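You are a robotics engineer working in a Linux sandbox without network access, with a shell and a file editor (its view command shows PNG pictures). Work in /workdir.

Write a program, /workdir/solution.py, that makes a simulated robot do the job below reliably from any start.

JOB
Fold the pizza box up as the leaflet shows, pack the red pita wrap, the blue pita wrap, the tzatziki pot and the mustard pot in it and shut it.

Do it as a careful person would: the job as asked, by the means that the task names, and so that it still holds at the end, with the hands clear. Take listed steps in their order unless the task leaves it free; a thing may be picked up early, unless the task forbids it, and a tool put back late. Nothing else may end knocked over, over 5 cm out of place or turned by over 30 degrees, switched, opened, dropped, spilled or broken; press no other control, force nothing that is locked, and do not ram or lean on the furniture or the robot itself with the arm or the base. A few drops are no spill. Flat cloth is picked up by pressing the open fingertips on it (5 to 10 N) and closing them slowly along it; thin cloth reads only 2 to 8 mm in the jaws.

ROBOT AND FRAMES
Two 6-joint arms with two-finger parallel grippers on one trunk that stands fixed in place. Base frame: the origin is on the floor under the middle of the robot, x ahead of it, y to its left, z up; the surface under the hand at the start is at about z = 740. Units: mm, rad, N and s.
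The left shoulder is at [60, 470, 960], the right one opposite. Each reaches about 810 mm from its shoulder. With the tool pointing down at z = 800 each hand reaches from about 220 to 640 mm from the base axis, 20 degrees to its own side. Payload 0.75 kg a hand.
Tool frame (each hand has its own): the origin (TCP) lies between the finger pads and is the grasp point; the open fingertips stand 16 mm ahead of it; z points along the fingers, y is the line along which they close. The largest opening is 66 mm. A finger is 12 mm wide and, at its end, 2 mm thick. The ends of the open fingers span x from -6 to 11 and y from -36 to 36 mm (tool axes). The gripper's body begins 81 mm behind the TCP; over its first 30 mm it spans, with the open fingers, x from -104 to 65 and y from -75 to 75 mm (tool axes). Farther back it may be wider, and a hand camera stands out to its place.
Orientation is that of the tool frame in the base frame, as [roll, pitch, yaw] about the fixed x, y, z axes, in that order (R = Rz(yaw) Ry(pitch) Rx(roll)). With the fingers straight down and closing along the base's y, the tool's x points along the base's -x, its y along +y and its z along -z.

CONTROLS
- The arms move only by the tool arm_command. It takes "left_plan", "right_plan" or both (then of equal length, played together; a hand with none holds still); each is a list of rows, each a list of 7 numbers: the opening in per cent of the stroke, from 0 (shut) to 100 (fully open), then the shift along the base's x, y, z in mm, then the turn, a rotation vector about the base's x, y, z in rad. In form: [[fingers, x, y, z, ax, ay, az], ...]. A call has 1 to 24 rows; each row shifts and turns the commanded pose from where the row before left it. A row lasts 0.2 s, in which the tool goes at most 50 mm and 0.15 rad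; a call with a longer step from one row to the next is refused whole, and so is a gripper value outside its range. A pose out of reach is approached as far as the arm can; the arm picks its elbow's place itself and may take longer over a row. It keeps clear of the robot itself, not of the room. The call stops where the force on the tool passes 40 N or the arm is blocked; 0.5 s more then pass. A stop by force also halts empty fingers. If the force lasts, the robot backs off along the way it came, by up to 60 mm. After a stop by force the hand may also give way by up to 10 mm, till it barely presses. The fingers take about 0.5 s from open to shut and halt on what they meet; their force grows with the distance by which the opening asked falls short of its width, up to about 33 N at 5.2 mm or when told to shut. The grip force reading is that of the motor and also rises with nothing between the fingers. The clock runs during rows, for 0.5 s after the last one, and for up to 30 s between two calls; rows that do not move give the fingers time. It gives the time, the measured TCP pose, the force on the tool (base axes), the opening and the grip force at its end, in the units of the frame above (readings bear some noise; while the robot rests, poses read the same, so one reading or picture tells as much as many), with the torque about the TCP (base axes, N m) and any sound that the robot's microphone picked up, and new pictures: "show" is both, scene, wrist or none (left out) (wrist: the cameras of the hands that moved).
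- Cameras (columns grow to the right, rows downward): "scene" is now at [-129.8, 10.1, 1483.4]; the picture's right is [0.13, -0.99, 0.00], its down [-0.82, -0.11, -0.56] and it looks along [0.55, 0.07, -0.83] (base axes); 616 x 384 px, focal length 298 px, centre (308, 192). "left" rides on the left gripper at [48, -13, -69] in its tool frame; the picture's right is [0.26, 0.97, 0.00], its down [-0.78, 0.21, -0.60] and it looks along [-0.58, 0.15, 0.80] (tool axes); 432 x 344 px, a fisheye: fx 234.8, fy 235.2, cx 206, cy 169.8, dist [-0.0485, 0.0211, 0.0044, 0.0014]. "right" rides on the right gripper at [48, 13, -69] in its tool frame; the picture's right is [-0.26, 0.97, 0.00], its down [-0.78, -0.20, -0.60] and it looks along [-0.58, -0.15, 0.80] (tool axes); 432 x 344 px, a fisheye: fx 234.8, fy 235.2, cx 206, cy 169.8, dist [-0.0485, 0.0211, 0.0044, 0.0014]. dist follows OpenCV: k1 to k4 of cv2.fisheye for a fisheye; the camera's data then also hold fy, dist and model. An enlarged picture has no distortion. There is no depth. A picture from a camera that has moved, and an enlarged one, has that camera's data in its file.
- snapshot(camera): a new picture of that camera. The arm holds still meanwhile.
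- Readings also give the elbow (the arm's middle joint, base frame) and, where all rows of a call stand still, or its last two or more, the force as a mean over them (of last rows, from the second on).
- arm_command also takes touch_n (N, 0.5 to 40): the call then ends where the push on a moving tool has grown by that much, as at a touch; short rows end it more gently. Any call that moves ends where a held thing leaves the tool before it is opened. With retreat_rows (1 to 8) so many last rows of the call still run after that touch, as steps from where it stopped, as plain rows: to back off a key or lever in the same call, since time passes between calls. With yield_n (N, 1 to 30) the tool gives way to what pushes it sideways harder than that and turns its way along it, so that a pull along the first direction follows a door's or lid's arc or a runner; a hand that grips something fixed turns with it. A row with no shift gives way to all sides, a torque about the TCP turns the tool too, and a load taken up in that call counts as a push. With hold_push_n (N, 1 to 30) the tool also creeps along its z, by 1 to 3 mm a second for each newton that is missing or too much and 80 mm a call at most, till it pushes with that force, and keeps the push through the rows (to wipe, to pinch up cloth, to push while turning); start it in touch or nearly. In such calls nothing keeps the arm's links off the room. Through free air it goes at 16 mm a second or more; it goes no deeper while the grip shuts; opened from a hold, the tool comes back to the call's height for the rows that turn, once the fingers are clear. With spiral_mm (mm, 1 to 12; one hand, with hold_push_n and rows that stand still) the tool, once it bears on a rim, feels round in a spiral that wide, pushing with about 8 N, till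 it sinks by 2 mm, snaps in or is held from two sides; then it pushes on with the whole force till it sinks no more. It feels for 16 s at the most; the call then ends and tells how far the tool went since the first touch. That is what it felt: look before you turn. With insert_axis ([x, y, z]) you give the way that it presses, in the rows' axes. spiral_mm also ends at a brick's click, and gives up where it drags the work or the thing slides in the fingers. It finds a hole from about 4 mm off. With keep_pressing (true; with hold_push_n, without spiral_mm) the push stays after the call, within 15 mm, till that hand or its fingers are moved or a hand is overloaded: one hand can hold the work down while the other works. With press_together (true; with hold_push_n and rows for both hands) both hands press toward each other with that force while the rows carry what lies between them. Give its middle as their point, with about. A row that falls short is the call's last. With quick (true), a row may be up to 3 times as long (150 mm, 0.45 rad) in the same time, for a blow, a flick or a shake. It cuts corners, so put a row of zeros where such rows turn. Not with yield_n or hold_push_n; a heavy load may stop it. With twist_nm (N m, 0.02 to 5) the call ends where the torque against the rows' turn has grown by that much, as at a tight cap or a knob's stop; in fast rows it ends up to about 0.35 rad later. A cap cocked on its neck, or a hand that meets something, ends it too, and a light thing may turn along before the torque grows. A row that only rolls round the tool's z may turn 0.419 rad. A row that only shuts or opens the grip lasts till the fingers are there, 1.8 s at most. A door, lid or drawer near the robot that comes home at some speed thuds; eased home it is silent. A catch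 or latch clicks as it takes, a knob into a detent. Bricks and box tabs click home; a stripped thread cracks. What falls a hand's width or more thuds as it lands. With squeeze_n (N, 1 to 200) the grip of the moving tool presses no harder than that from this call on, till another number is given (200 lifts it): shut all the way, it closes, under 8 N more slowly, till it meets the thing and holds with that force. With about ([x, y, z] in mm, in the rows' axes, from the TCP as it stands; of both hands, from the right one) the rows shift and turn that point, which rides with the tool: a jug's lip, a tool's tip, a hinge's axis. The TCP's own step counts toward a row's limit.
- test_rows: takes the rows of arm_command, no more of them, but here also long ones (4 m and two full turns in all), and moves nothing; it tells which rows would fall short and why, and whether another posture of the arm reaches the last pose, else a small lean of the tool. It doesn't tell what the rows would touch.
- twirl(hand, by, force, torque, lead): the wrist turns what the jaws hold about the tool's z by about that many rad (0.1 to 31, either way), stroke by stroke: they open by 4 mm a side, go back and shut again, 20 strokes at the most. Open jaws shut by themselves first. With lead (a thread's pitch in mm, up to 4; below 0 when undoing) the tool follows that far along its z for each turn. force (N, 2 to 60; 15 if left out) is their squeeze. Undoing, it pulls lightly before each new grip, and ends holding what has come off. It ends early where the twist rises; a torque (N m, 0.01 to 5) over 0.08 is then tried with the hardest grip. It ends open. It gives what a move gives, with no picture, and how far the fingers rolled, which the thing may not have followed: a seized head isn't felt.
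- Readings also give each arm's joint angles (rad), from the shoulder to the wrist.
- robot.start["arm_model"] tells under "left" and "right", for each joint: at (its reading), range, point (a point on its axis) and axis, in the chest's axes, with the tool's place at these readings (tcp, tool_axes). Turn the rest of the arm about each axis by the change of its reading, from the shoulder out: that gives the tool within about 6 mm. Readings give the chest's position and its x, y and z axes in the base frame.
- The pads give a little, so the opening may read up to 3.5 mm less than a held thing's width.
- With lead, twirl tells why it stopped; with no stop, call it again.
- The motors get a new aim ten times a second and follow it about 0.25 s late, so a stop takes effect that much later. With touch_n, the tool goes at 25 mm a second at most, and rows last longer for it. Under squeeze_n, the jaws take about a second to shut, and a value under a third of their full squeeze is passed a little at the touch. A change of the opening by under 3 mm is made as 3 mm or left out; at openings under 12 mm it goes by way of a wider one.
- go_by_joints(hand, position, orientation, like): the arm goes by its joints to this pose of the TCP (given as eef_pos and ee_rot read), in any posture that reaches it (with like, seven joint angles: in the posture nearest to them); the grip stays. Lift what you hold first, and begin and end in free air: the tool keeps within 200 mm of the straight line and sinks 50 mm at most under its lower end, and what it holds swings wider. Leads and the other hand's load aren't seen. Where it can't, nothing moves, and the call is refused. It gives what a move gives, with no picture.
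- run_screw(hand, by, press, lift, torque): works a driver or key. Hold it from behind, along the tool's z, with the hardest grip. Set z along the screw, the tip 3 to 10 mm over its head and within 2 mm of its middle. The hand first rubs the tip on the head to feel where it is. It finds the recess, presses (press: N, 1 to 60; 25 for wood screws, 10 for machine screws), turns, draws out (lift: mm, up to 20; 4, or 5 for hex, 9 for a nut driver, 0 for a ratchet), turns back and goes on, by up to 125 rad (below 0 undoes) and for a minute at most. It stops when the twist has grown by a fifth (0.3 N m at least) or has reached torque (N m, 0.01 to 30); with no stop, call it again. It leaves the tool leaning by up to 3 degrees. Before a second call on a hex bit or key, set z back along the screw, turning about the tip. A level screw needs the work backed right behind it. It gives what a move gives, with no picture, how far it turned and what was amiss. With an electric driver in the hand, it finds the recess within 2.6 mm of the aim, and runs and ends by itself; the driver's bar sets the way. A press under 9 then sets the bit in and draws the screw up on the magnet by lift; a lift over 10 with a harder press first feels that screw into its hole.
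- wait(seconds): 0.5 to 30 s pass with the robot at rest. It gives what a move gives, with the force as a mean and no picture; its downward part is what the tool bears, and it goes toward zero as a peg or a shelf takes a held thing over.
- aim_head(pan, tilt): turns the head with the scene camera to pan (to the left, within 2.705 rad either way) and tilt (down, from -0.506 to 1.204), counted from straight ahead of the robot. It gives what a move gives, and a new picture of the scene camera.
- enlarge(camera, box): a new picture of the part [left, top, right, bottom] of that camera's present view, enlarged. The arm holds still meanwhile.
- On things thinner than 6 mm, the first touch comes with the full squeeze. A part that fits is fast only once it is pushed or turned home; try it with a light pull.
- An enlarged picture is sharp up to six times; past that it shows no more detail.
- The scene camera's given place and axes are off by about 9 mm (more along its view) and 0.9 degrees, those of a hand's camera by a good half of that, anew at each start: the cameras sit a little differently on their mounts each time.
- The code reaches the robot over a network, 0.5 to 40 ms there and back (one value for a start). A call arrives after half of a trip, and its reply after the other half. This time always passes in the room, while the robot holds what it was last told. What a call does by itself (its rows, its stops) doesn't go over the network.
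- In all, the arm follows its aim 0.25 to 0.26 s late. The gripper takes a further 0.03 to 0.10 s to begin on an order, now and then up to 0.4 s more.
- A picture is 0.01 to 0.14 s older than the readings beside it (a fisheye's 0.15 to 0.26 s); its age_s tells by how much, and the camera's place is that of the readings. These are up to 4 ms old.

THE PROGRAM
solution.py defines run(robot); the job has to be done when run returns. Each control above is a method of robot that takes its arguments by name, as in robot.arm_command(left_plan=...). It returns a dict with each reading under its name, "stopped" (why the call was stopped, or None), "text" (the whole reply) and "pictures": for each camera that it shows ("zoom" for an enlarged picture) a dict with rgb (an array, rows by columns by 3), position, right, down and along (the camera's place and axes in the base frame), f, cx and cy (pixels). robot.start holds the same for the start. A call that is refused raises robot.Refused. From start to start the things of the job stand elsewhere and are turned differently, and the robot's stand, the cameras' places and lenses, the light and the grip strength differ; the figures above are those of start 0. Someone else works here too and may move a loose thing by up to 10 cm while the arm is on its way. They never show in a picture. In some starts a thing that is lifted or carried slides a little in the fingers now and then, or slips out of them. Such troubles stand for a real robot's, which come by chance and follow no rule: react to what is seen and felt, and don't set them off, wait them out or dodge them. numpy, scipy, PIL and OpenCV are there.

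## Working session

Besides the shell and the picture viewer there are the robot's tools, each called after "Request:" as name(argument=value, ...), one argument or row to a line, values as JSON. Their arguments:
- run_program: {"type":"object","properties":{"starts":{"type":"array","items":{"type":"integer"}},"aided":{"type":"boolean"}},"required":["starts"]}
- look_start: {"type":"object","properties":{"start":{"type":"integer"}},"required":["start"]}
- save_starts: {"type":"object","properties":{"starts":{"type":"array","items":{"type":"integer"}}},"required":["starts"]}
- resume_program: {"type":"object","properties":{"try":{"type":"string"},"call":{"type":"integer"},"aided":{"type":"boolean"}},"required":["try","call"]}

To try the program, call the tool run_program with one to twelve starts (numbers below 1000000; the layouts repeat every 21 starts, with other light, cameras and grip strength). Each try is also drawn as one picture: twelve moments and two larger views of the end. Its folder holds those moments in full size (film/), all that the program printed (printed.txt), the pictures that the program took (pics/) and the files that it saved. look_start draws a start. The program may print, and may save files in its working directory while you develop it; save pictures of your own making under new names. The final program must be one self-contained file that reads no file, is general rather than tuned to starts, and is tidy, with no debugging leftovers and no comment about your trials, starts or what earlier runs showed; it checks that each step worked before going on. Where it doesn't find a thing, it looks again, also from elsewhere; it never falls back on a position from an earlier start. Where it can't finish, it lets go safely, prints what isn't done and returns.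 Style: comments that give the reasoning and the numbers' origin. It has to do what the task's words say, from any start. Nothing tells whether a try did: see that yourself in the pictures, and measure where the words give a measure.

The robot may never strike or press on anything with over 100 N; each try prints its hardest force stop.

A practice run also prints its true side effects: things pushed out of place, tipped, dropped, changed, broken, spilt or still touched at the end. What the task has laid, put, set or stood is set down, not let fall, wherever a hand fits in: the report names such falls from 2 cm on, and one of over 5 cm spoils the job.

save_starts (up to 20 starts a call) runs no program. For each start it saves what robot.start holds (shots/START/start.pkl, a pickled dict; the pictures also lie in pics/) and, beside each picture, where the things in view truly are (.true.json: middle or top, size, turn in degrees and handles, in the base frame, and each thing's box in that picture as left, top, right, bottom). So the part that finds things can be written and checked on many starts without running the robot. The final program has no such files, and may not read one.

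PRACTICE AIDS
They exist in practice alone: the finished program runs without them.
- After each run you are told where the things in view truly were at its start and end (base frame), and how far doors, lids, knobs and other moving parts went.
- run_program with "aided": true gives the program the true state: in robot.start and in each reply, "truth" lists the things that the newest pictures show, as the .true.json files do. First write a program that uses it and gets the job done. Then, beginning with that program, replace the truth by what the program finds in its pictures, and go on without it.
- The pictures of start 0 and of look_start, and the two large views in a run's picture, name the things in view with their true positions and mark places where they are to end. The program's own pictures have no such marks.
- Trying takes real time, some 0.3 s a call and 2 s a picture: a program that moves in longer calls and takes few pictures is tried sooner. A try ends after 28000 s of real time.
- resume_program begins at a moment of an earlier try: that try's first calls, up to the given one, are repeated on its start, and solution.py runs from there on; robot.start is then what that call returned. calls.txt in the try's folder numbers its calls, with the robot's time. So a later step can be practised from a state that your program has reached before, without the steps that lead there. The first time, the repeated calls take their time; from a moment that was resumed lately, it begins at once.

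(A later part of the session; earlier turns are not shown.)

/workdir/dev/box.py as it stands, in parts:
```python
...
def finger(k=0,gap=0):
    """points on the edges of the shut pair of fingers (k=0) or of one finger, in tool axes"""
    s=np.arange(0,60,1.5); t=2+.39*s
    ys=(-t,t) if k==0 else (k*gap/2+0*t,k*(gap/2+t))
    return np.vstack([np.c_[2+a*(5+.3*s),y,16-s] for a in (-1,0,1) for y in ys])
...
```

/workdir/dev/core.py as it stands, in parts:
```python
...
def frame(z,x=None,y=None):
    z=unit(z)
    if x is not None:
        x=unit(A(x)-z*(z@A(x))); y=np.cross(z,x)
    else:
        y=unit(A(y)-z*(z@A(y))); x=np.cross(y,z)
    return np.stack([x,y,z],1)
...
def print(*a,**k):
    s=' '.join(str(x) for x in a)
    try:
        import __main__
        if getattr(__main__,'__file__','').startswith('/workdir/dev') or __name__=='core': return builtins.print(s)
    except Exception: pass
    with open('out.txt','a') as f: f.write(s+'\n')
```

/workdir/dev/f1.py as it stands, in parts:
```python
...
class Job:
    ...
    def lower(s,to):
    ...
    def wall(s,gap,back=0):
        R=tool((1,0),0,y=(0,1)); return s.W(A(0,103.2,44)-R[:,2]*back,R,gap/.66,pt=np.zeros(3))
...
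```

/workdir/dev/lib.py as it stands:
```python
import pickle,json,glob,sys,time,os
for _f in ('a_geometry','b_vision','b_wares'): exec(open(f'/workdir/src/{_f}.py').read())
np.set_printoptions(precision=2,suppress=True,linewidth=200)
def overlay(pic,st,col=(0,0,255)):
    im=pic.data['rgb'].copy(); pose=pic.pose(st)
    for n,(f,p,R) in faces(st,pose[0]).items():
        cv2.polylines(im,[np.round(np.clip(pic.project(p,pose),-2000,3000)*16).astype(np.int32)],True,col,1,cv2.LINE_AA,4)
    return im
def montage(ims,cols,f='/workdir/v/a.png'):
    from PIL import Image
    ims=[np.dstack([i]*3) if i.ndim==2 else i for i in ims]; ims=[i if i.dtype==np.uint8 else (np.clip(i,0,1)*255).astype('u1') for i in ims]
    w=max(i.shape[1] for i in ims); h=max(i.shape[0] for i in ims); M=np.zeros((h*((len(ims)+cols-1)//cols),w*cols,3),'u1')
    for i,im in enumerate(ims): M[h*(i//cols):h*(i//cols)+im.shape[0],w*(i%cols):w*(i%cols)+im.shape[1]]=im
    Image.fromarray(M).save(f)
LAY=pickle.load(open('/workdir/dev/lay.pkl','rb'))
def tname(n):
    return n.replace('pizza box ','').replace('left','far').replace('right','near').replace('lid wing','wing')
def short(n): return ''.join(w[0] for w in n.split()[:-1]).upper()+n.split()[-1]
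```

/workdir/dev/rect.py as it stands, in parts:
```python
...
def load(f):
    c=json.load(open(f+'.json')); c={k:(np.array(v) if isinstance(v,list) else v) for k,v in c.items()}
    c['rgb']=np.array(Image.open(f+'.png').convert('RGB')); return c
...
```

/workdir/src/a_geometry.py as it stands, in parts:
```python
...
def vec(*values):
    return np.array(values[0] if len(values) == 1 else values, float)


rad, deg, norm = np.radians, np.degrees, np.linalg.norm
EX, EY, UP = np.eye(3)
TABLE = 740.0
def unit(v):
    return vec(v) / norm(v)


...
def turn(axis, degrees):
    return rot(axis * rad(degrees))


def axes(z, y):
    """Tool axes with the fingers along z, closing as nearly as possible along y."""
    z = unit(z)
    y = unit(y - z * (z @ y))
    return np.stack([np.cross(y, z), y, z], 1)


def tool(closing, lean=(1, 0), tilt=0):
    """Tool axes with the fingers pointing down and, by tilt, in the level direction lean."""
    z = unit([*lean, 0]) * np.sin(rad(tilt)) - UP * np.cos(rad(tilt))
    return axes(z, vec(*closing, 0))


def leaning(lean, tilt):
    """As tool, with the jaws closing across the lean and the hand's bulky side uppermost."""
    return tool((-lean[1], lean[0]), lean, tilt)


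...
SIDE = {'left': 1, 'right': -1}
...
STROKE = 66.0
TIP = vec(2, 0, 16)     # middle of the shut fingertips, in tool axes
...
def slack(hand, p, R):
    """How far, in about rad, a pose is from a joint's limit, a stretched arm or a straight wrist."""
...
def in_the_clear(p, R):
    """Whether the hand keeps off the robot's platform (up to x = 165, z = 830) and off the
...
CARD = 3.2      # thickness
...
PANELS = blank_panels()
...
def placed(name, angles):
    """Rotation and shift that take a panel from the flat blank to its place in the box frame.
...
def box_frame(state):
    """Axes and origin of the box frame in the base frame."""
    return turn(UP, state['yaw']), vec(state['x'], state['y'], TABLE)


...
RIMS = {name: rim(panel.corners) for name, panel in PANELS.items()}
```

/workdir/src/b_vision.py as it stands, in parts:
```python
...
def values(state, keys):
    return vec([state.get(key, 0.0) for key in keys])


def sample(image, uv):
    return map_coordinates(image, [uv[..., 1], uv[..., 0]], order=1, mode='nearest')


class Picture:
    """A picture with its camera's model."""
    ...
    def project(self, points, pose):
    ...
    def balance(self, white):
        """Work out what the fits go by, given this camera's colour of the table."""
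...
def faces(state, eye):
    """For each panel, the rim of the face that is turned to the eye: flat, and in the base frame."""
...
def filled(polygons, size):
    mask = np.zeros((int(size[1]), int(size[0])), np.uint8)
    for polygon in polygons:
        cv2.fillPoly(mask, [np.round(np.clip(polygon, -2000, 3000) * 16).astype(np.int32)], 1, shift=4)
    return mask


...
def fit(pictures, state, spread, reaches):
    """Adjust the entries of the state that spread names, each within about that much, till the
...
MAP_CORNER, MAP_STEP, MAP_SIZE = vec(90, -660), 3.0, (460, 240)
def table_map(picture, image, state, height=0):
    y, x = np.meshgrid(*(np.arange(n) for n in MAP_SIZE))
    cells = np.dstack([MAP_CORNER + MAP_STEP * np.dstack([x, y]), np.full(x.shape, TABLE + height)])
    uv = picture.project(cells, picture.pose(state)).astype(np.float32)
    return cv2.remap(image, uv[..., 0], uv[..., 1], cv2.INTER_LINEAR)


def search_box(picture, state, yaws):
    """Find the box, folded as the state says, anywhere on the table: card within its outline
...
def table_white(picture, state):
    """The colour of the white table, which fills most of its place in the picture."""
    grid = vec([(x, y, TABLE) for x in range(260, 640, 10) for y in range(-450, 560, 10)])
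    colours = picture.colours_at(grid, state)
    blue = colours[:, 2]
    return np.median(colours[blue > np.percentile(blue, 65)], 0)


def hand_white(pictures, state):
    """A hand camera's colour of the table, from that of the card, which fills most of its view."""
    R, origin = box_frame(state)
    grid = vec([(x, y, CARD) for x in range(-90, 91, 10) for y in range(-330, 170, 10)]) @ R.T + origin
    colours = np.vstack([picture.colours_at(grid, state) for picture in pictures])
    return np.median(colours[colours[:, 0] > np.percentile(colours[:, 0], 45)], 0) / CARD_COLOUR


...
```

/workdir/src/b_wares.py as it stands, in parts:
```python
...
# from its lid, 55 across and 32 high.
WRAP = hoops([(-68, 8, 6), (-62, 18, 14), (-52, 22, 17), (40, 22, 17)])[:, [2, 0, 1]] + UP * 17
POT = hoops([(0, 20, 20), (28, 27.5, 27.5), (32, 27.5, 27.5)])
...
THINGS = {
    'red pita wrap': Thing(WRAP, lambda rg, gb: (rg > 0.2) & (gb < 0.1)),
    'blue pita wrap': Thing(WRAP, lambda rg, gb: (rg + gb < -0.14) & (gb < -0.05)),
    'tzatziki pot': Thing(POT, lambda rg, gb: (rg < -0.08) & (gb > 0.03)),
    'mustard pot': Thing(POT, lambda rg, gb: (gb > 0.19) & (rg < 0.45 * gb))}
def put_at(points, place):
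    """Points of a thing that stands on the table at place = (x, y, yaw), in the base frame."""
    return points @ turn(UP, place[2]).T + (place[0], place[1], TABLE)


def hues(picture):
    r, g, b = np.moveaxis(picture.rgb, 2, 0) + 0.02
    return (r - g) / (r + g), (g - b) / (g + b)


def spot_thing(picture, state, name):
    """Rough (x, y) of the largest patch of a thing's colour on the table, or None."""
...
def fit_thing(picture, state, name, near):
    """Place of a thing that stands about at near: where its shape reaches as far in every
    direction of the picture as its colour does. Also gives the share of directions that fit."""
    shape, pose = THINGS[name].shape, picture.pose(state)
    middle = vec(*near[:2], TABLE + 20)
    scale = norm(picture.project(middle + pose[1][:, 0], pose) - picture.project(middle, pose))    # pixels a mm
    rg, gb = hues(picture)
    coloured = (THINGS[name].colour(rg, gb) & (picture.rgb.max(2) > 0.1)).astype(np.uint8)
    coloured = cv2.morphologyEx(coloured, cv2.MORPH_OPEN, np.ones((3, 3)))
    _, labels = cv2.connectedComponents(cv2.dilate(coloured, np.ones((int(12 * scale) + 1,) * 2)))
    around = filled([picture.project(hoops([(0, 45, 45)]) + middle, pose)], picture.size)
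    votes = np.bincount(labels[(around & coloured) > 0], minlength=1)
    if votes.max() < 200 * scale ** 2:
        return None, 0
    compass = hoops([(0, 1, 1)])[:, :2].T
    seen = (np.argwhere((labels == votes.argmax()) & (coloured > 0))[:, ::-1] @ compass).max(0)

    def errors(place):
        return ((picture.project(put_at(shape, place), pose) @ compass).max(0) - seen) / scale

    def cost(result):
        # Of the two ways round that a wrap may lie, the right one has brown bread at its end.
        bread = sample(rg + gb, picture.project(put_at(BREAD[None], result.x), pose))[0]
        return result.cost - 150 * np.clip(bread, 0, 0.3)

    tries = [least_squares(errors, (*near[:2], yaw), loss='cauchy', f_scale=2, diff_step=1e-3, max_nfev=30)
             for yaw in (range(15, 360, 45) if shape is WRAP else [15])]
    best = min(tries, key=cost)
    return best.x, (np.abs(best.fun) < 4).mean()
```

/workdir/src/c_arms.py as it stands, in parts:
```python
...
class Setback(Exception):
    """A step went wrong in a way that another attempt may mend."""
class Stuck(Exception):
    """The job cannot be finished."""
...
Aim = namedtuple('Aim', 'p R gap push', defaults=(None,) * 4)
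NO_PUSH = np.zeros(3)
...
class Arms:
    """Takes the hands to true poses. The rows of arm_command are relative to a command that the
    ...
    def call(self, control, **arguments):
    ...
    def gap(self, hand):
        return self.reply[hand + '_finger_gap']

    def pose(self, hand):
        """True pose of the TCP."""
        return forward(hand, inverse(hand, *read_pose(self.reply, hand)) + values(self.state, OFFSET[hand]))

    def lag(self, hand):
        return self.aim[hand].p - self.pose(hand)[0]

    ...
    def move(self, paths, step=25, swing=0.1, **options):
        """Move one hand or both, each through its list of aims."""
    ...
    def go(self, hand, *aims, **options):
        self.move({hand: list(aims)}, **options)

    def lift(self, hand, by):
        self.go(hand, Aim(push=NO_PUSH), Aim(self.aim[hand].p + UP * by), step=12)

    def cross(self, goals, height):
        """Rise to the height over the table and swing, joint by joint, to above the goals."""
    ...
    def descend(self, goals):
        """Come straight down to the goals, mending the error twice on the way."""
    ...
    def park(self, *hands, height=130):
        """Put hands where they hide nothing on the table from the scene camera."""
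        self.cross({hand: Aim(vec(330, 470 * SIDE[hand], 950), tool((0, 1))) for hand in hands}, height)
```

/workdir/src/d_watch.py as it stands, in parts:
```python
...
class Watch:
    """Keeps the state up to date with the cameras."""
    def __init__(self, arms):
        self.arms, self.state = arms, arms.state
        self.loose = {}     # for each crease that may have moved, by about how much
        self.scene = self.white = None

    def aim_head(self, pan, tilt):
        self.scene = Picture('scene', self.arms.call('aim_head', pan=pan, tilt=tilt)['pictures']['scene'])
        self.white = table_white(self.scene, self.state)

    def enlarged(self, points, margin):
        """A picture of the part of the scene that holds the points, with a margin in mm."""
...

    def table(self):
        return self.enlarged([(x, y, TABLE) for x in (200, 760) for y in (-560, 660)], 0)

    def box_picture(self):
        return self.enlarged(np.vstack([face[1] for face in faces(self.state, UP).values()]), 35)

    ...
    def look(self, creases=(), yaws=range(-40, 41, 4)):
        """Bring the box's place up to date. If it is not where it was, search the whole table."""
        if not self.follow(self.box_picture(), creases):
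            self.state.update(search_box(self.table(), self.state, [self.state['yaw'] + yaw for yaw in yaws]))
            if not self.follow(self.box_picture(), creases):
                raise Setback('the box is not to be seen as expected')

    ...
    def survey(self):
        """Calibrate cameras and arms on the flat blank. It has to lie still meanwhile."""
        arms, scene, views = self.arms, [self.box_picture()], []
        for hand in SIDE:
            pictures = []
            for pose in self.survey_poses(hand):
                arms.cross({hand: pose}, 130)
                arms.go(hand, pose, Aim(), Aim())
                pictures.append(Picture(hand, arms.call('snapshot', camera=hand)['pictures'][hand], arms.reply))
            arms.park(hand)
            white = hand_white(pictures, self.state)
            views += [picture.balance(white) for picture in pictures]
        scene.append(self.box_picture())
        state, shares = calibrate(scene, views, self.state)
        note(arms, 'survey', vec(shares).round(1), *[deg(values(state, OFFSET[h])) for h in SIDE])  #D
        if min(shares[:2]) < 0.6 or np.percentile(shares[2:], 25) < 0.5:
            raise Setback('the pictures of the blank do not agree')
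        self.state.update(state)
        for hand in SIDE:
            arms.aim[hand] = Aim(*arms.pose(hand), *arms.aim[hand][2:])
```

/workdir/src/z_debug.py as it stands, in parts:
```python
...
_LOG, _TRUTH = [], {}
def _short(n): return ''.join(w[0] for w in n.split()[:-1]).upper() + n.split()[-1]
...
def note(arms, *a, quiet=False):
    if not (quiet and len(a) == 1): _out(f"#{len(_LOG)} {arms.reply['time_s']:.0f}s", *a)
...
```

View /workdir/v/a.png

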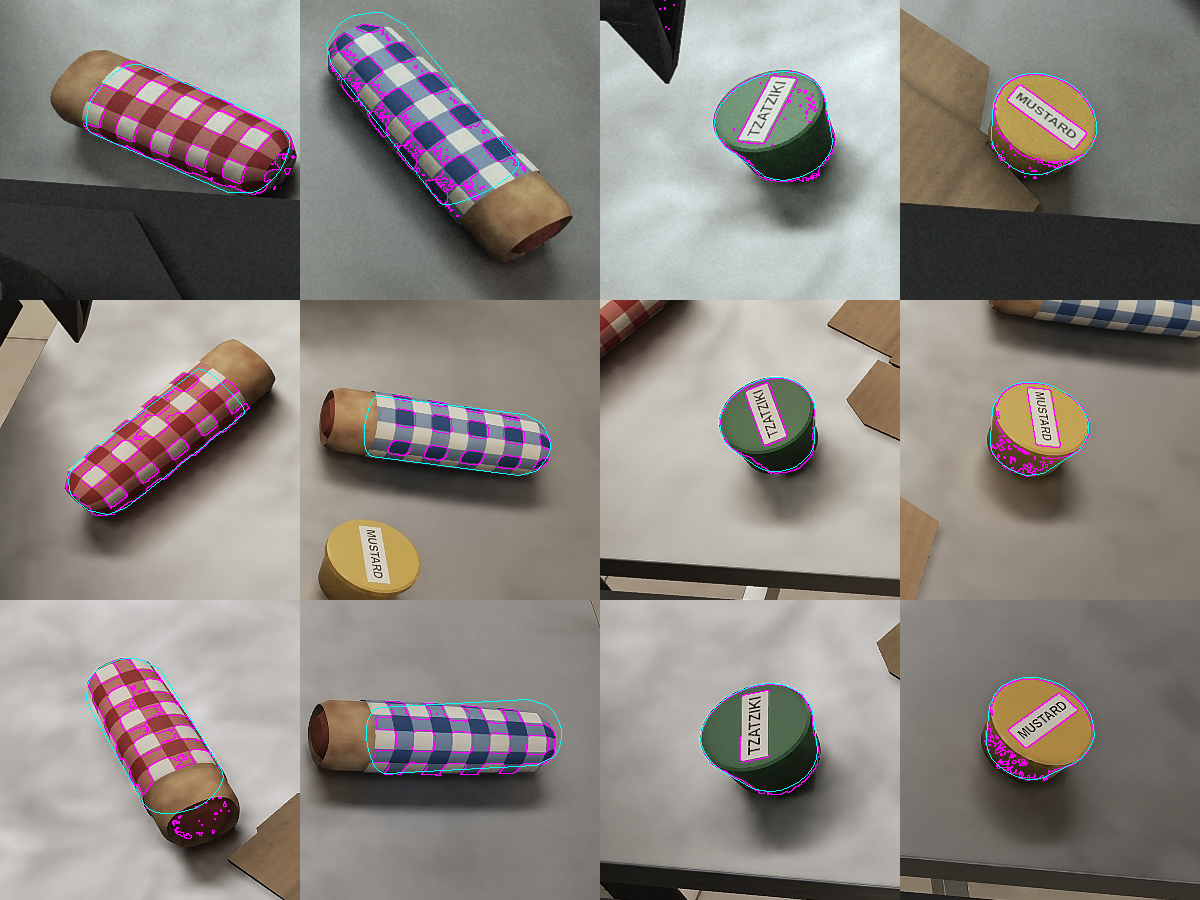

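```bash
cd /workdir && cat > /tmp/t3.py <<'E'
exec(open('/workdir/dev/lib.py').read())
ims=[]
for s in (0,3,12,14,18,19,28):
    L=pickle.load(open(f'/workdir/runs/060_start{s}/log.pkl','rb'))
    st=dict(L[-1]['state']); sc=Picture('scene',[e for e in L if e['name']=='aim_head'][0]['r']['pictures']['scene']); white=table_white(sc,st)
    Z=[e for e in L if e['name']=='enlarge'][-7:]; T={x['name']:x for e in Z for x in e['r']['truth']}
    P=[Picture('scene',e['r']['pictures']['zoom']).balance(white) for e in Z]
    N=list(THINGS)
    for k in (0,1):
        off=fit_thing(P[5+k],st,N[2+k],T[N[2+k]]['centre'])[0][:2]-T[N[2+k]]['centre'][:2]
        t=T[N[k]]; pl=vec(*(off+t['centre'][:2]),t['yaw']+90); p=P[3+k]
        # rectified top view at z=17+10
        u,v=np.meshgrid(np.arange(-90,90,.5),np.arange(-40,40,.5)); pts=put_at(np.dstack([u,v,0*u+17]),pl); uv=p.project(pts,p.pose(st)).astype('f4')
        im=cv2.remap(p.data['rgb'],uv[...,0],uv[...,1],cv2.INTER_LINEAR)
        for x in (-68,0,40,68): im[::3,int((x+90)*2)]=(0,255,0)
        for y in (-22,22): im[int((y+40)*2),::3]=(0,255,0)
        ims.append(im)
montage(ims,3)
E
python3 /tmp/t3.py
```

```text
(no output)
```

View /workdir/v/a.png

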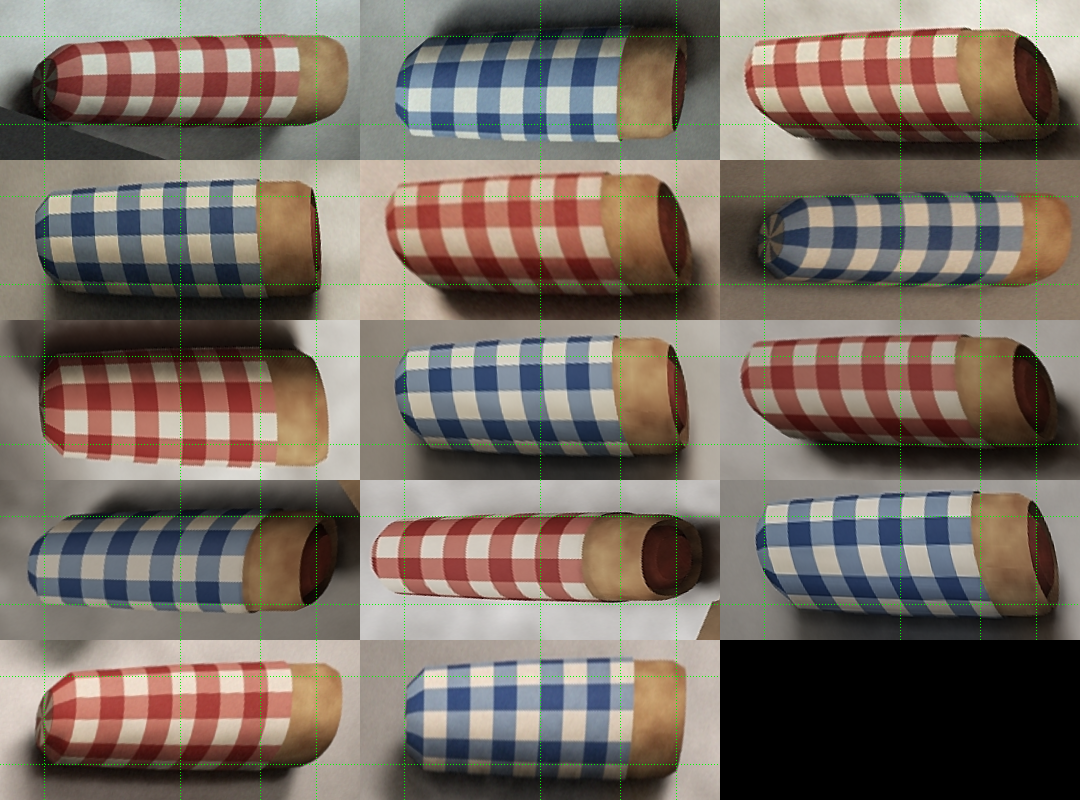

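```bash
cd /workdir && python3 - <<'E'
s=open('src/b_wares.py').read()
s=s.replace("(-62, 18, 14), (-52, 22, 17), (40, 22, 17)","(-58, 18, 14), (0, 21, 17), (39, 22, 17)")
s=s.replace("(rg + gb < -0.14) & (gb < -0.05)","(rg + gb < -0.085) & (gb < -0.03)").replace("(rg > 0.2) & (gb < 0.1)","(rg > 0.16) & (gb < 0.1)")
s=s.replace("np.ones((int(12 * scale) + 1,) * 2)","np.ones((int(3 * scale) + 1,) * 2)")
open('src/b_wares.py','w').write(s)
E
python3 /tmp/t2.py | grep -v -e tzat -e must
```

```text
0 box [ 7.28 -3.7 ]
   red  [  2.12 -11.17] [ 5.99 -1.9 ] 90 0.71 0.07
   blue [12.79  6.88] [ 4.16 -3.15] 89 1.0 0.07
3 box [0.86 0.03]
   red  [ 12.25 -10.3 ] [ 8.24 -2.64] 91 0.75 0.08
   blue [-12.11 -14.74] [-4.98 -4.97] 90 1.0 0.07
12 box [ 0.41 -1.54]
   red  [  8.14 -11.7 ] [ 7.6  -1.93] 93 0.67 0.07
   blue [-18.04   4.28] [-0.22 -4.44] 91 0.96 0.07
14 box [ 9.17 -0.18]
   red  [-6.74  1.66] [8.03 1.32] 87 0.83 0.06
   blue [  0.88 -11.94] [ 8.03 -3.88] 91 0.96 0.07
18 box [8.95 5.49]
   red  [13.96  1.09] [10.62 11.36] 90 0.88 0.07
   blue [26.36 12.24] [17.39  8.9 ] 87 0.96 0.07
19 box [-0.89  2.55]
   red  [ 7.09 17.14] [12.54 15.97] 87 0.54 0.07
   blue [-3.8  -9.55] [ 2.84 -2.94] 94 1.0 0.07
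28 box [-3.78  4.  ]
   red  [-8.41 -7.82] [-2.47  9.39] 92 0.79 0.07
   blue [-15.8  -4.1] [-3.86  2.71] 90 0.96 0.07
```

View /workdir/v/a.png

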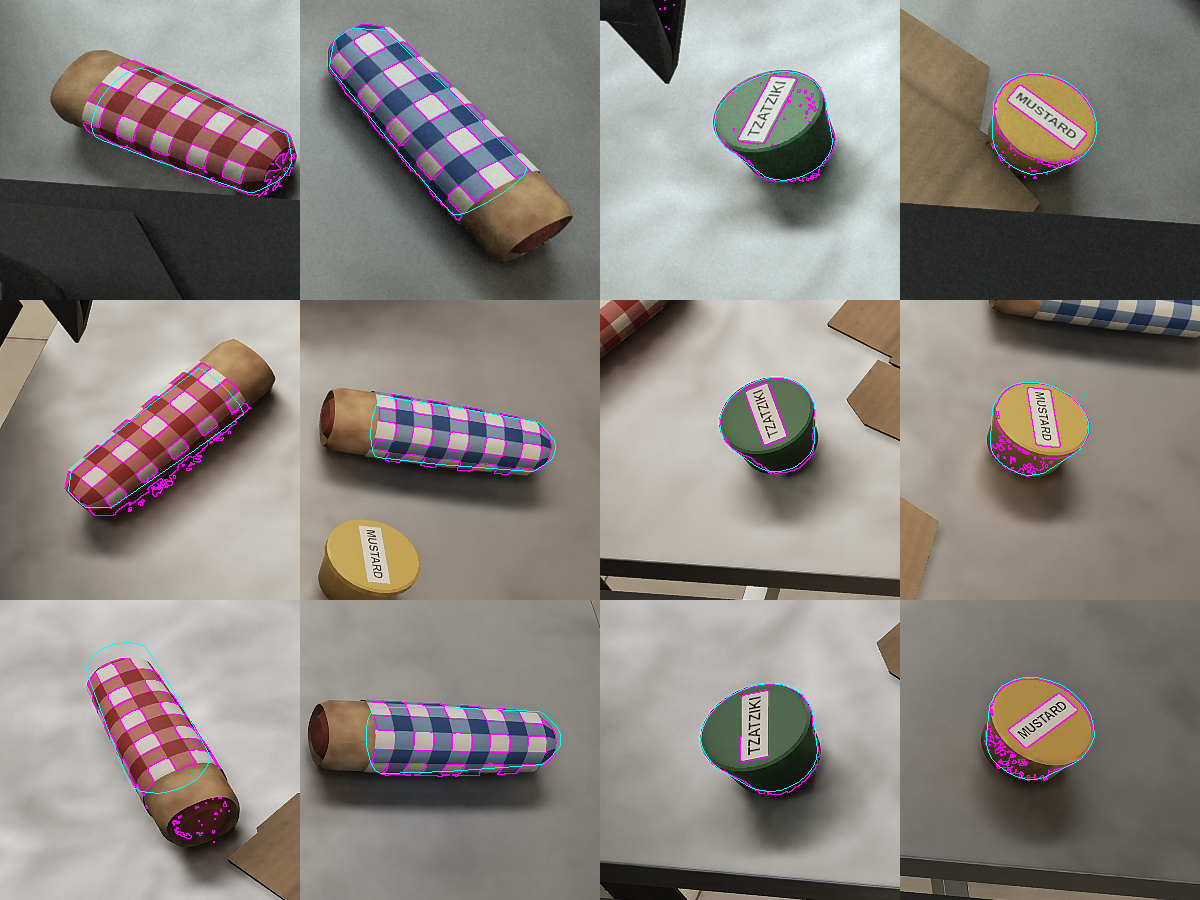

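```bash
cd /workdir && python3 - <<'E'
s=open('src/b_wares.py').read()
s=s.replace("(rg > 0.16) & (gb < 0.1)","(rg > 0.19) & (gb < 0.1)").replace("loss='cauchy', f_scale=2","loss='soft_l1', f_scale=2")
s=s.replace("(0, 21, 17), (39, 22, 17)])[:, [2, 0, 1]] + UP * 17\n","(25, 22, 17), (39, 22, 17)])[:, [2, 0, 1]] + UP * 17\nWRAP = WRAP[(WRAP[:, 0] < 39) | (WRAP[:, 2] > 12)]      # the bread hides the rest of the paper's rim\n")
open('src/b_wares.py','w').write(s)
E
python3 /tmp/t2.py | grep -v -e tzat -e must; cat dev/mock.py; cat dev/e10.py; python3 -c "
import pickle;L=pickle.load(open('dev/lay.pkl','rb'))
print(type(L)); print(L[0] if not isinstance(L,dict) else list(L.items())[0])" | cut -c1-900
```

```text
0 box [ 7.28 -3.7 ]
   red  [  0.63 -11.41] [8.26 1.79] 90 1.0 0.07
   blue [12.79  6.88] [ 3.37 -3.  ] 89 0.96 0.07
3 box [0.86 0.03]
   red  [ 11.88 -12.29] [ 7.68 -3.67] 92 0.83 0.07
   blue [-12.11 -14.74] [-5.74 -4.42] 91 1.0 0.07
12 box [ 0.41 -1.54]
   red  [  7.85 -11.29] [ 7.03 -3.25] 94 0.83 0.07
   blue [-18.04   4.28] [-0.76 -3.97] 90 1.0 0.06
14 box [ 9.17 -0.18]
   red  [-8.95  2.99] [ 6.4  -0.19] 88 0.96 0.07
   blue [  0.88 -11.94] [ 6.72 -2.28] 92 0.96 0.07
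18 box [8.95 5.49]
   red  [14.6   0.21] [10.51  8.11] 95 0.83 0.07
   blue [26.36 12.24] [16.39  9.26] 87 0.92 0.07
19 box [-0.89  2.55]
   red  [ 7.98 18.63] [ 7.12 12.7 ] 89 0.58 0.07
   blue [-3.8  -9.55] [ 0.51 -0.29] 93 0.88 0.07
28 box [-3.78  4.  ]
   red  [-9.39 -9.72] [-7.83  2.91] 94 0.83 0.07
   blue [-15.8  -4.1] [-4.18  3.2 ] 91 1.0 0.07
"""dry run of solution.py on a perfect fake robot: reach and hand-to-hand clearance"""
import sys; sys.path.insert(0,'/workdir/dev')
from coll import *
import types
src=open('/workdir/solution.py').read(); ns={'__name__':'core'}; exec(src,ns)
class G(ns['Rig']):
    def __init__(s):
        s.r={'time_s':0}; s.log=[]; s.truth={}; s.play={h:np.zeros(6) for h in SIDE}; s.ff={h:np.zeros(3) for h in SIDE}; s.cg={h:0 for h in SIDE}; s.off={h:np.zeros(6) for h in SIDE}
        s.des={h:(A(330,470*SIDE[h],950),frame([0,0,-1],x=[-1,0,0])) for h in SIDE}; s.C=dict(s.des); s.worst=(99,)
    def pose(s,h): return s.des[h]
    def force(s,h): return s.ff[h]
    def call(s,*a,**k): return {'stopped':None,'text':''}
    def zoom(s,*a): pass
    def angles(s,tag=''):
        print('   ',tag[:40],'clear',*s.worst); s.worst=(99,)
    def move(s,step=25,turn=.1,**kw):
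        paths={h:(kw[h] if isinstance(kw[h],list) else [kw[h]]) for h in SIDE if h in kw}
        for i in range(max(map(len,paths.values()))):
            s.rows({h:[p[min(i,len(p)-1)]] for h,p in paths.items()},step,turn)
            s.worst=min(s.worst,clear(*[(*s.des[h],s.cg[h]*.66) for h in SIDE]))
        for h in paths: s.r[h+'_finger_gap']=s.cg[h]*.66; s.r[h+'_grip_force']=20
        return {'stopped':None,'text':''}
g=G(); j=ns['Job'](g)
def look(): j.c=A(405,138,740); j.Rb=np.eye(3)
j.look=j.look2=look; j.pry=lambda *a,**k:True
ns['job'](g,j); g.angles('end')
UPV=A(0,0,1)
def run(robot):
    g=Rig(robot,OFF4)
    try: job(g)
    finally: g.save()
def box(g):
    g.zoom(A(420,80,740),125); return true_box(g.log[-1]['r']['truth'])
def job(g):
    g.aim(0.2,0.95)
    c,Rb=box(g); B=(c,Rb); W=lambda *a:c+Rb@A(*a)
    TIP=A(2,0,16)
    RH=Rb@frame(A(.3,.95,0)*np.sin(rad(40))-UPV*np.cos(rad(40)),x=[-.3,-.95,0])
    hp=lambda z,F:(W(40,-80,z)-RH@TIP,RH,100,F)
    def P(th,r=43,off=0,tilt=10,F=0):
        t=rad(th); e=A(-np.cos(t),0,np.sin(t)); n=A(-np.sin(t),0,-np.cos(t))
        R=Rb@frame(A(np.sin(rad(tilt)),-.25,-np.cos(rad(tilt))),x=[-1,0,0])
        p=A(-101.5,0,1.6)+e*(r if th<80 else 38)+n*(6+off); p[2]=max(p[2],5)
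        return (W(p)-R@TIP,R,0,F)
    def rep(tag):
        p,R=g.pose('left'); t=Rb.T@(p+R@TIP-c)-A(-101.5,0,1.6)
        print(tag,len(g.log),'th',g.truth['right side']['now'],'tip ang',deg(np.arctan2(t[2],-t[0])).round(),'r',np.hypot(t[0],t[2]).round(),'F',g.force('left'),g.force('right'),g.truth['pizza box']['centre'],g.truth['pizza box']['tilt'])
    s=P(5,58); 
    g.move(right=hp(100,0),left=(s[0]+UPV*100,s[1],0),squeeze_n=200)
    g.go(right=hp(15,0),left=(s[0]+UPV*5,s[1],0))
    g.move(right=[hp(3,0),hp(3,10)],step=5)
    g.move(left=[s,P(15,46)],step=8,show='wrist'); rep('under')
    a=20
    for b,w,n in ((100,0,1),(100,0,4),(100,10,1),(100,30,1),(100,90,1),(130,0,1),(130,30,1)):
      for k in range(n):
        g.move(left=[P(th) for th in [*range(a,b,10),b]],step=8,show='wrist',free=False); rep(f'push {b}')
        for _ in range(int(np.ceil(w/30))): g.call('wait',seconds=min(w,30))
        if w: g.call('snapshot',camera='left'); rep(f'held {w}')
        a=30
        g.move(left=[P(th,off=6*(th==a)) for th in [*range(b,a,-10),a]],step=8,show='wrist',free=False); rep(f'   back')
<class 'dict'>
(0, {'pizza box': {'name': 'pizza box', 'centre': [401.0, 93.0, 741.0], 'size': [203.0, 213.0, 3.0], 'yaw': 143.0, 'tilt': 0, 'foot_top_z': [740.0, 743.0], 'box': [259, 147, 357, 227]}, 'red pita wrap': {'name': 'red pita wrap', 'centre': [251.0, 479.0, 757.0], 'size': [44.0, 136.0, 34.0], 'yaw': -18.0, 'tilt': 0, 'foot_top_z': [740.0, 774.0], 'box': [139, 194, 186, 224]}, 'pizza box inside': {'name': 'pizza box inside', 'top': [400.0, 91.0, 743.0], 'size': [176.0, 176.0], 'yaw': 143.0}, 'blue pita wrap': {'name': 'blue pita wrap', 'centre': [415.0, -390.0, 757.0], 'size': [44.0, 136.0, 34.0], 'yaw': 120.0, 'tilt': 0, 'foot_top_z': [740.0, 774.0], 'box': [456, 174, 499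, 217]}, 'tzatziki pot': {'name': 'tzatziki pot', 'centre': [436.0, 506.0, 756.0], 'size': [55.0, 55.0, 32.0], 'yaw': -3.0, 'tilt': 0, 'foot_top_z': [740.0, 772.0], 'box': [168, 148, 188, 167]}, 'mustard pot': {'name': 'mus
```

```bash
cd /workdir && cat > src/e_bench.py <<'E'


# ------------------------------------------------------------------------------ touching the box

def finger_points(finger, gap):
    """Points along the edges of one finger (1 or -1, its side along the tool's y) or of the shut
    pair (0), in tool axes. A finger is a wedge that widens from its tip."""
    back = np.arange(0, 60, 1.5)
    thick = 2 + 0.39 * back
    ys = (finger * gap / 2 + 0 * thick, finger * (gap / 2 + thick)) if finger else (-thick, thick)
    return np.vstack([np.c_[2 + a * (5 + 0.3 * back), y, 16 - back] for a in (-1, 0, 1) for y in ys])


def against(name, angles, spot, R, finger=0, gap=0, sink=0):
    """Where in the box frame the TCP is when a finger touches a panel's outer face, its tip over
    a spot of the flat blank, and the way that it then pushes. With sink, the spot is on the
    free edge and the finger bears on that edge, its tip so much lower."""
    panel_R, panel_t = placed(name, angles)
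    points, normal = finger_points(finger, gap) @ R.T, panel_R[:, 2]
    target = panel_R @ vec(*spot, 0) + panel_t
    p = target - R @ (TIP + EY * finger * gap / 2)
    if sink:
        p = p + R[:, 2] * min(sink, (p + points)[:, 2].min() - 3) / -R[2, 2]
        level, offsets = unit(normal * (1, 1, 0)), points + p - target
        p = p - level * (offsets[np.abs(offsets[:, 2]) < 2] @ level).max()
    flat, corners = (points + p - panel_t) @ panel_R, PANELS[name].corners
    over = ((flat[:, :2] > corners.min(0) - 0.1) & (flat[:, :2] < corners.max(0) + 0.1)).all(1)
    depth = flat[over, 2].max() if over.any() else 0
    return p - normal * (max(depth, 0) if sink else depth), normal


def on_card(R):
    """Height of the shut fingertips' middle when their lowest corner stands on flat card."""
    return CARD + 5 * abs(R[2, 0]) + 2 * abs(R[2, 1])


class Bench:
    """What all steps share: poses in the box's frame, holding and dragging it, trying again."""

    def __init__(self, robot):
        self.state = {'x': 400.0, 'y': 100.0, 'yaw': 0.0}   # about the table's middle, till it is seen
        self.arms = Arms(robot, self.state)
        self.watch = Watch(self.arms)
        self.held_at = None     # where the right hand pins the box to the table

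    def aim(self, p, R, gap=0, push=NO_PUSH, point=TIP):
        """The aim that puts a point of the tool at p. All is given in the box frame."""
        box_R, origin = box_frame(self.state)
        return Aim(origin + box_R @ (vec(p) - R @ point), box_R @ R, gap, box_R @ push)

    def on(self, name, angles, spot, R, force=0, finger=0, gap=0, sink=0, off=0):
        """The aim that has a finger push on a panel (see against), or stay off it by some mm."""
        p, normal = against(name, angles, spot, R, finger, gap, sink)
        return self.aim(p - normal * off, R, gap, normal * force, point=np.zeros(3))

    def where(self, hand, point=TIP):
        """Where a point of the tool is in the box frame."""
        (p, R), (box_R, origin) = self.arms.pose(hand), box_frame(self.state)
        return (p + R @ point - origin) @ box_R

    def reach(self, height=130, **goals):
        """Bring hands down to goals on the box, each given as a function. A loose box may be moved
        while they are on their way, so it is looked at again before they come down."""
        first = {hand: goal() for hand, goal in goals.items()}
        self.arms.cross(first, height)
        if self.held_at is None:
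            self.watch.look()
            if any(norm(goal().p - first[hand].p) > 15 for hand, goal in goals.items()):
                raise Setback('the box was moved')
        self.arms.descend({hand: goal() for hand, goal in goals.items()})

    def hold(self, spot, flipped=False):
        """Pin the box down with the right fingertips, leaning out of the left hand's way."""
        if self.held_at == spot:
            return
        self.let_go()
        R = leaning((0.3, 0.95), 32) @ turn(UP, 180) if flipped else leaning((0.3, 0.95), 35)
        self.reach(right=lambda: self.aim((*spot, 12), R))
        # 24 N is as hard as it can press without the joints' friction tripping the 40 N stop.
        self.arms.go('right', *(self.aim((*spot, on_card(R)), R, 0, -UP * force) for force in (0, 24, 24)), step=6)
        self.held_at = spot
        self.watch.look()

    def let_go(self):
        if self.held_at is not None:
            self.held_at = None
            self.arms.lift('right', 30)

    def off_place(self, place):
        """How far the floor or the lid is from where it would be with the box at (x, y), square."""
        R, origin = box_frame(self.state)
        return max(norm(origin + R @ spot - vec(*place, TABLE) - spot) for spot in (100 * EY, -300 * EY))

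    def drag(self, place):
        """Slide the box to (x, y) and square it, a fingertip on its floor and one on its lid.
        The pads grip the card only a little better than the card grips the table."""
        spots = {'left': vec(0, 30, 0), 'right': vec(30, -250, 0)}

        def at(hand, share, dz, force=0):
            R = leaning((0.6, -0.8 * SIDE[hand]), 20)
            x, y, yaw = (1 - share) * values(self.state, ('x', 'y', 'yaw')) + share * vec(*place, 0)
            p = vec(x, y, TABLE + on_card(R) + dz) + turn(UP, yaw) @ spots[hand]
            return Aim(p - R @ TIP, R, 0, -UP * force)

        def both(steps, step):
            self.arms.move({hand: [at(hand, *s) for s in steps] for hand in SIDE}, step)

        self.let_go()
        self.reach(left=lambda: at('left', 0, 10), right=lambda: at('right', 0, 10))
        both([(0, -2), (0, -2, 7), (0, -2, 7)], 4)
        both([(share, -2, 7) for share in (0.2, 0.4, 0.6, 0.8, 1, 1)], 6)
        note(self.arms, 'drag lag', *[self.arms.lag(h) for h in SIDE])  #D
        both([(1, 0), (1, 30)], 12)
        self.state.update(x=place[0], y=place[1], yaw=0.0)
        self.arms.park(*SIDE)
        self.watch.look()

    def withdraw(self, *hands):
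        """Stop pushing, draw the fingers back along themselves and park."""
        if 'right' in hands:
            self.held_at = None
        for hand in hands:
            aim = self.arms.aim[hand]
            if aim.p[2] < TABLE + 120 or aim.push.any():
                self.arms.go(hand, Aim(push=NO_PUSH), Aim(aim.p - aim.R[:, 2] * 50), step=10, squeeze_n=200)
        self.arms.park(*hands)

    def recover(self):
        self.withdraw(*SIDE)

    def insist(self, what, step, *arguments, tries=4):
        """Do a step, which checks its own result, again till it has worked."""
        for attempt in range(tries):
            try:
                if attempt:
                    self.recover()
                note(self.arms, '==', what)  #D
                return step(*arguments)
            except Setback as setback:
                print(f'{what}: {setback}')
                note(self.arms, 'SETBACK', what, str(setback)[:200])  #D
        raise Stuck(what)
E
cat > src/f_carry.py <<'E'


# ------------------------------------------------------------------------------ carrying

def hand_clearance(aim, points):
    """How near the hand comes to any of the points. It is taken as a set of boxes in tool axes:
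    body, camera bracket, wrist and four slices of each finger."""
    boxes = [((-30, -75, -100), (30, 75, -60)), ((-112, -25, -138), (65, 25, -66)), ((-32, -32, -230), (32, 32, -100))]
    for back in (10, 25, 45, 76):
        wide, thick = 5 + 0.3 * back, 2 + 0.39 * back
        boxes += [((2 - wide, y, 16 - back), (2 + wide, y + thick, {10: 16, 25: 6, 45: -9, 76: -29}[back]))
                  for y in (aim.gap / 2, -aim.gap / 2 - thick)]
    low, high = vec(boxes).transpose(1, 0, 2)
    local = ((points - aim.p) @ aim.R)
    local = local[(np.abs(local[:, :2]) < 150).all(1)][:, None]
    return norm(np.maximum(np.maximum(low - local, local - high), 0), axis=2).min(initial=50)


def whole(name):
    """Points all over a thing, its bread included."""
    return np.vstack([WRAP * (k, 1, 1) for k in (1, 0.5, -0.5, -1)])[::3] if THINGS[name].shape is WRAP else POT[::2]


GRIP_HEIGHT = 21    # of the TCP over a thing's underside: the fingertips stay 5 mm off the table
# Where each thing goes in the box, as (X, Y, yaw). That leaves 12 mm between the wraps and
# the pots, 20 mm or more to the walls for the wings and the flap, and room for the fingers.
SPOTS = {'red pita wrap': (0, 52, 0), 'blue pita wrap': (0, -58, 0),
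         'tzatziki pot': (45, -3, 0), 'mustard pot': (-45, -3, 0)}


class Carrier(Bench):
    """Finds the wraps and pots and carries them."""

    def __init__(self, robot):
        super().__init__(robot)
        self.places = {}        # (x, y, yaw) of each thing
        self.carried = None     # hand, and the aim at which what it holds can be put back

    def find(self, name, overview):
        """Find a thing in a picture of the whole table, then look at it closely."""
        near = spot_thing(overview, self.state, name)
        if near is None:
            raise Setback(f'the {name} is not to be seen')
        place, share = fit_thing(self.watch.enlarged([(*near, TABLE + 20)], 110), self.state, name, near)
        note(self.arms, ' find', name, place, float(share), truth_of(name, place))  #D
        self.places[name] = place if place is not None else vec(*near, 0)

    def obstacles(self, but):
        points = [face[1] for face in faces(self.state, UP).values()]
        return np.vstack(points + [put_at(whole(name), place) for name, place in self.places.items() if name != but])

    def grip_at(self, place, heading, tilt, gap, rise=0):
        """The aim for a thing at a place: jaws level and closing along the heading."""
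        return Aim(vec(*place[:2], TABLE + GRIP_HEIGHT + rise), turn(UP, heading) @ tool((1, 0), (0, 1), tilt), gap)

    def plan_grip(self, name, target):
        """The hand, its tilt and its headings where it takes a thing and where it sets it down:
        as upright as the arm allows, with room all round."""
        wrap, obstacles = THINGS[name].shape is WRAP, self.obstacles(name)

        def best_heading(hand, place, tilt, gap):
            scores = []
            for heading in place[2] + (vec(90, 270) if wrap else np.arange(0, 360, 15)):
                aim = self.grip_at(place, heading, tilt, gap)
                free = min(slack(hand, aim.p + UP * dz, aim.R) for dz in (0, 160))
                if free > 0.03 and in_the_clear(aim.p, aim.R):
                    room = hand_clearance(aim, obstacles)
                    scores.append((400 * min(free, 0.12) + 10 * min(free, 0.5) + 8 * min(room, 6) + min(room, 25), heading))
            return max(scores, default=(-np.inf, 0))

        plans = []
        for hand in SIDE:
            for tilt in range(-45, 46, 5):
                take, put = best_heading(hand, self.places[name], tilt, STROKE), best_heading(hand, target, tilt, 56)
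                plans.append((take[0] + put[0] - abs(tilt), hand, tilt, take[1], put[1]))
        return max(plans)

    def take(self, name, target, height):
        """Pick a thing up in a grip that suits the target. Gives the hand, its tilt and its heading there."""
        arms, wrap = self.arms, THINGS[name].shape is WRAP
        for _ in range(3):
            planned_for = self.places[name]
            score, hand, tilt, heading, final = self.plan_grip(name, target)
            if score == -np.inf:
                raise Setback(f'no hand can carry the {name} there')
            # From just above it, the hand's own camera tells best where it is now.
            hover = self.grip_at(planned_for, heading, tilt, STROKE, 60)
            arms.cross({hand: hover}, height)
            arms.go(hand, hover, Aim(), Aim())
            place, share = fit_thing(self.watch.from_hand(hand), self.state, name, planned_for)
            note(arms, ' wrist', name, hand, tilt, float(score), place if place is None else place - planned_for, float(share), truth_of(name, place))  #D
            if place is None or share < 0.5:
                raise Setback(f'the {name} is not under the hand')
            self.places[name] = place
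            twist = (place[2] - planned_for[2] + 90) % 180 - 90 if wrap else 0
            if norm(place[:2] - planned_for[:2]) < 18 and abs(twist) < 12:
                break
        else:
            raise Setback(f'the {name} does not stay where it was seen')
        grip = self.grip_at(place, heading + twist, tilt, STROKE)
        arms.descend({hand: grip._replace(p=grip.p + UP * 22)})
        arms.go(hand, grip, step=6)
        # Bread keeps a dent from 7 N on; the pots are thin-walled.
        self.carried = hand, grip
        arms.go(hand, *[Aim(gap=0)] * 9, squeeze_n=4 if wrap else 6)
        arms.lift(hand, 25)
        self.check_grip(name, hand)
        return hand, tilt, final

    def check_grip(self, name, hand):
        """A wrap reads 39 mm in the jaws and a pot 49."""
        note(self.arms, ' grip', self.arms.gap(hand), self.arms.lag(hand))  #D
        if not 30 < self.arms.gap(hand) < 58:
            self.carried = None
            raise Setback(f'the {name} is not in the hand')

    def carry(self, name, target, floor, height):
        """Carry a thing at a height to target(), a place on the table or on the box's floor."""
        arms = self.arms
        planned_for = target()
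        hand, tilt, heading = self.take(name, planned_for, height)
        arms.cross({hand: self.grip_at(planned_for, heading, tilt, 0, floor)}, height)
        self.check_grip(name, hand)
        if floor:
            self.watch.look()
        place = target()
        down = self.grip_at(place, heading + place[2] - planned_for[2], tilt, 0, floor)
        arms.go(hand, down._replace(p=vec(*down.p[:2], arms.aim[hand].p[2])))
        arms.descend({hand: down._replace(p=down.p + UP * 40)})
        arms.go(hand, down, step=6)
        self.check_grip(name, hand)
        self.carried = hand, down
        self.set_down()
        self.places[name] = place
        arms.park(hand, height=height)

    def set_down(self):
        """Put what a hand holds down where it was last safe to, and open the jaws just clear of it."""
        (hand, down), arms = self.carried, self.arms
        if norm(down.p - arms.aim[hand].p) > 30:
            arms.cross({hand: down._replace(gap=0)}, arms.aim[hand].p[2] - TABLE)
        arms.go(hand, down._replace(gap=0), step=8)
        arms.go(hand, *[Aim(gap=arms.gap(hand) + 9)] * 3, Aim(down.p + UP * 60), step=10, squeeze_n=200)
        self.carried = None

    def recover(self):
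        if self.carried and self.arms.gap(self.carried[0]) > 25:
            self.set_down()
        self.carried = None
        super().recover()

    def work_space(self, places):
        """Map of what the box sweeps on its way to the places, and of what the hands need there."""
        now, outlines = values(self.state, ('x', 'y', 'yaw')), []
        for share in np.linspace(0, 1, 8):
            pose = (1 - share) * now + share * vec(*places[0], 0)
            outlines += [put_at(RIMS[name][0], pose) for name in PANELS]
        for place in places:
            # The fingers pry from outside each edge, and the hand lies low before the front wall.
            for half_width, back, front in ((170, -415, 230), (55, 0, 340)):
                corners = vec((-half_width, back, 0), (half_width, back, 0), (half_width, front, 0), (-half_width, front, 0))
                outlines.append(put_at(corners, (*place, 0)))
        return filled([((points[:, :2] - MAP_CORNER) / MAP_STEP)[:, ::-1] for points in outlines], MAP_SIZE)

    def clear_way(self, places):
        """Move the things that lie where the box is to be worked on to the nearest free table."""
        overview = self.watch.table()
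        for name in THINGS:
            self.find(name, overview)
        free = distances(1 - self.work_space(places))
        on_table = distances(table_top(overview, self.state))
        for name in THINGS:
            if least(free, name, self.places[name]) > 12:
                continue
            others = filled([cv2.convexHull(to_cells(put_at(whole(other), place)).astype(np.float32))[:, 0]
                             for other, place in self.places.items() if other != name], MAP_SIZE)
            room = np.minimum(np.minimum(free - 25, on_table - 25), distances(1 - others) - 35)
            x, y, _ = self.places[name]
            targets = [(x + dx, y + dy, yaw) for dx in range(-300, 301, 20) for dy in range(-300, 301, 20)
                       for yaw in ((0, 45, 90, 135) if THINGS[name].shape is WRAP else (0,))]
            targets = [t for t in sorted(targets, key=lambda t: np.hypot(t[0] - x, t[1] - y))
                       if 280 < t[0] < 590 and least(room, name, t) > 0]
            target = next((t for t in targets[:60:3] if self.plan_grip(name, t)[0] > 200), None)
            if target is None:
                raise Setback(f'there is no room for the {name}')
            note(self.arms, 'aside', name, self.places[name], vec(target))  #D
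            self.carry(name, lambda: vec(target), 0, 85)

    def spot_in_box(self, name):
        R, origin = box_frame(self.state)
        x, y, yaw = SPOTS[name]
        return vec(*(origin + R @ (x, y, 0))[:2], yaw + self.state['yaw'])

    def in_box(self, name):
        R, origin = box_frame(self.state)
        return np.abs((vec(*self.places[name][:2], TABLE) - origin) @ R).max() < 80

    def pack(self, name):
        self.watch.look()
        self.find(name, self.watch.table())
        if not self.in_box(name):
            # From the right, the way leads over the half-raised lid and its flap.
            tallest = max(face[1][:, 2].max() for face in faces(self.state, UP).values()) - TABLE
            self.carry(name, lambda: self.spot_in_box(name), CARD, tallest + 45 if self.places[name][1] < self.state['y'] else 115)
            self.watch.look()
            self.find(name, self.watch.table())
        if not self.in_box(name):
            raise Setback(f'the {name} is not in the box')
E
python3 - <<'E'
s=open('/workdir/src/b_wares.py').read()
s+='''

def to_cells(points):
    """Column and row in the table's map."""
    return ((points[:, :2] - MAP_CORNER) / MAP_STEP)[:, ::-1]


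def distances(mask):
    """For each cell of a map, how many mm it lies inside the mask."""
    return cv2.distanceTransform(np.pad(mask.astype(np.uint8), 1), cv2.DIST_L2, 5)[1:-1, 1:-1] * MAP_STEP


def least(table, name, place):
    """The least value of a map under a thing."""
    return sample(table, to_cells(put_at(whole(name), place))).min()


def table_top(picture, state):
    """Map of the table: the hull of what is neither coloured nor dark."""
    bare = (np.abs(sum(hues(picture))) < 0.06) & (picture.rgb.mean(2) > 0.3)
    bare = cv2.morphologyEx(table_map(picture, bare.astype(np.uint8), state), cv2.MORPH_OPEN, np.ones((15, 15)))
    return filled([cv2.convexHull(cv2.findNonZero(bare))[:, 0]], MAP_SIZE)
'''
open('/workdir/src/b_wares.py','w').write(s)
s=open('/workdir/src/d_watch.py').read()
s=s.replace('''    def table(self):''','''    def from_hand(self, hand):
        picture = Picture(hand, self.arms.call('snapshot', camera=hand)['pictures'][hand], self.arms.reply)
        return picture.balance(self.hand_white[hand]) if hand in self.hand_white else picture

    def table(self):''')
s=s.replace("        self.scene = self.white = None\n","        self.scene = self.white = None\n        self.hand_white = {}\n")
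s=s.replace("pictures.append(Picture(hand, arms.call('snapshot', camera=hand)['pictures'][hand], arms.reply))","pictures.append(self.from_hand(hand))")
s=s.replace('''            white = hand_white(pictures, self.state)
            views += [picture.balance(white) for picture in pictures]''','''            self.hand_white[hand] = hand_white(pictures, self.state)
            views += [picture.balance(self.hand_white[hand]) for picture in pictures]''')
s=s.replace('''        arms, scene, views = self.arms, [self.box_picture()], []
''','''        self.state.update(search_box(self.table(), self.state, range(-180, 180, 4)))
        arms, scene, views = self.arms, [self.box_picture()], []
        self.state.update(fit(scene, self.state, {'x': 10, 'y': 10, 'yaw': 3}, (25, 16, 10))[0])
''')
open('/workdir/src/d_watch.py','w').write(s)
s=open('/workdir/src/z_debug.py').read()
s+='''def truth_of(name, place):
    t = _TRUTH.get(name)
    if not t or place is None: return ''
    return f"err {place[:2] - t['centre'][:2]} {(place[2] - t['yaw']) % 180 - 90 if 'wrap' in name else 0:.0f} z={t['centre'][2]} tilt={t['tilt']}"
def angles(arms, tag=''):
    note(arms, ' ', tag, *[f"{_short(n)}={x['now']:.0f}" for n, x in _TRUTH.items() if x['i'] == len(_LOG) and abs(x.get('now', 0)) > 4])
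'''
open('/workdir/src/z_debug.py','w').write(s)
E
```

```text
(no output)
```

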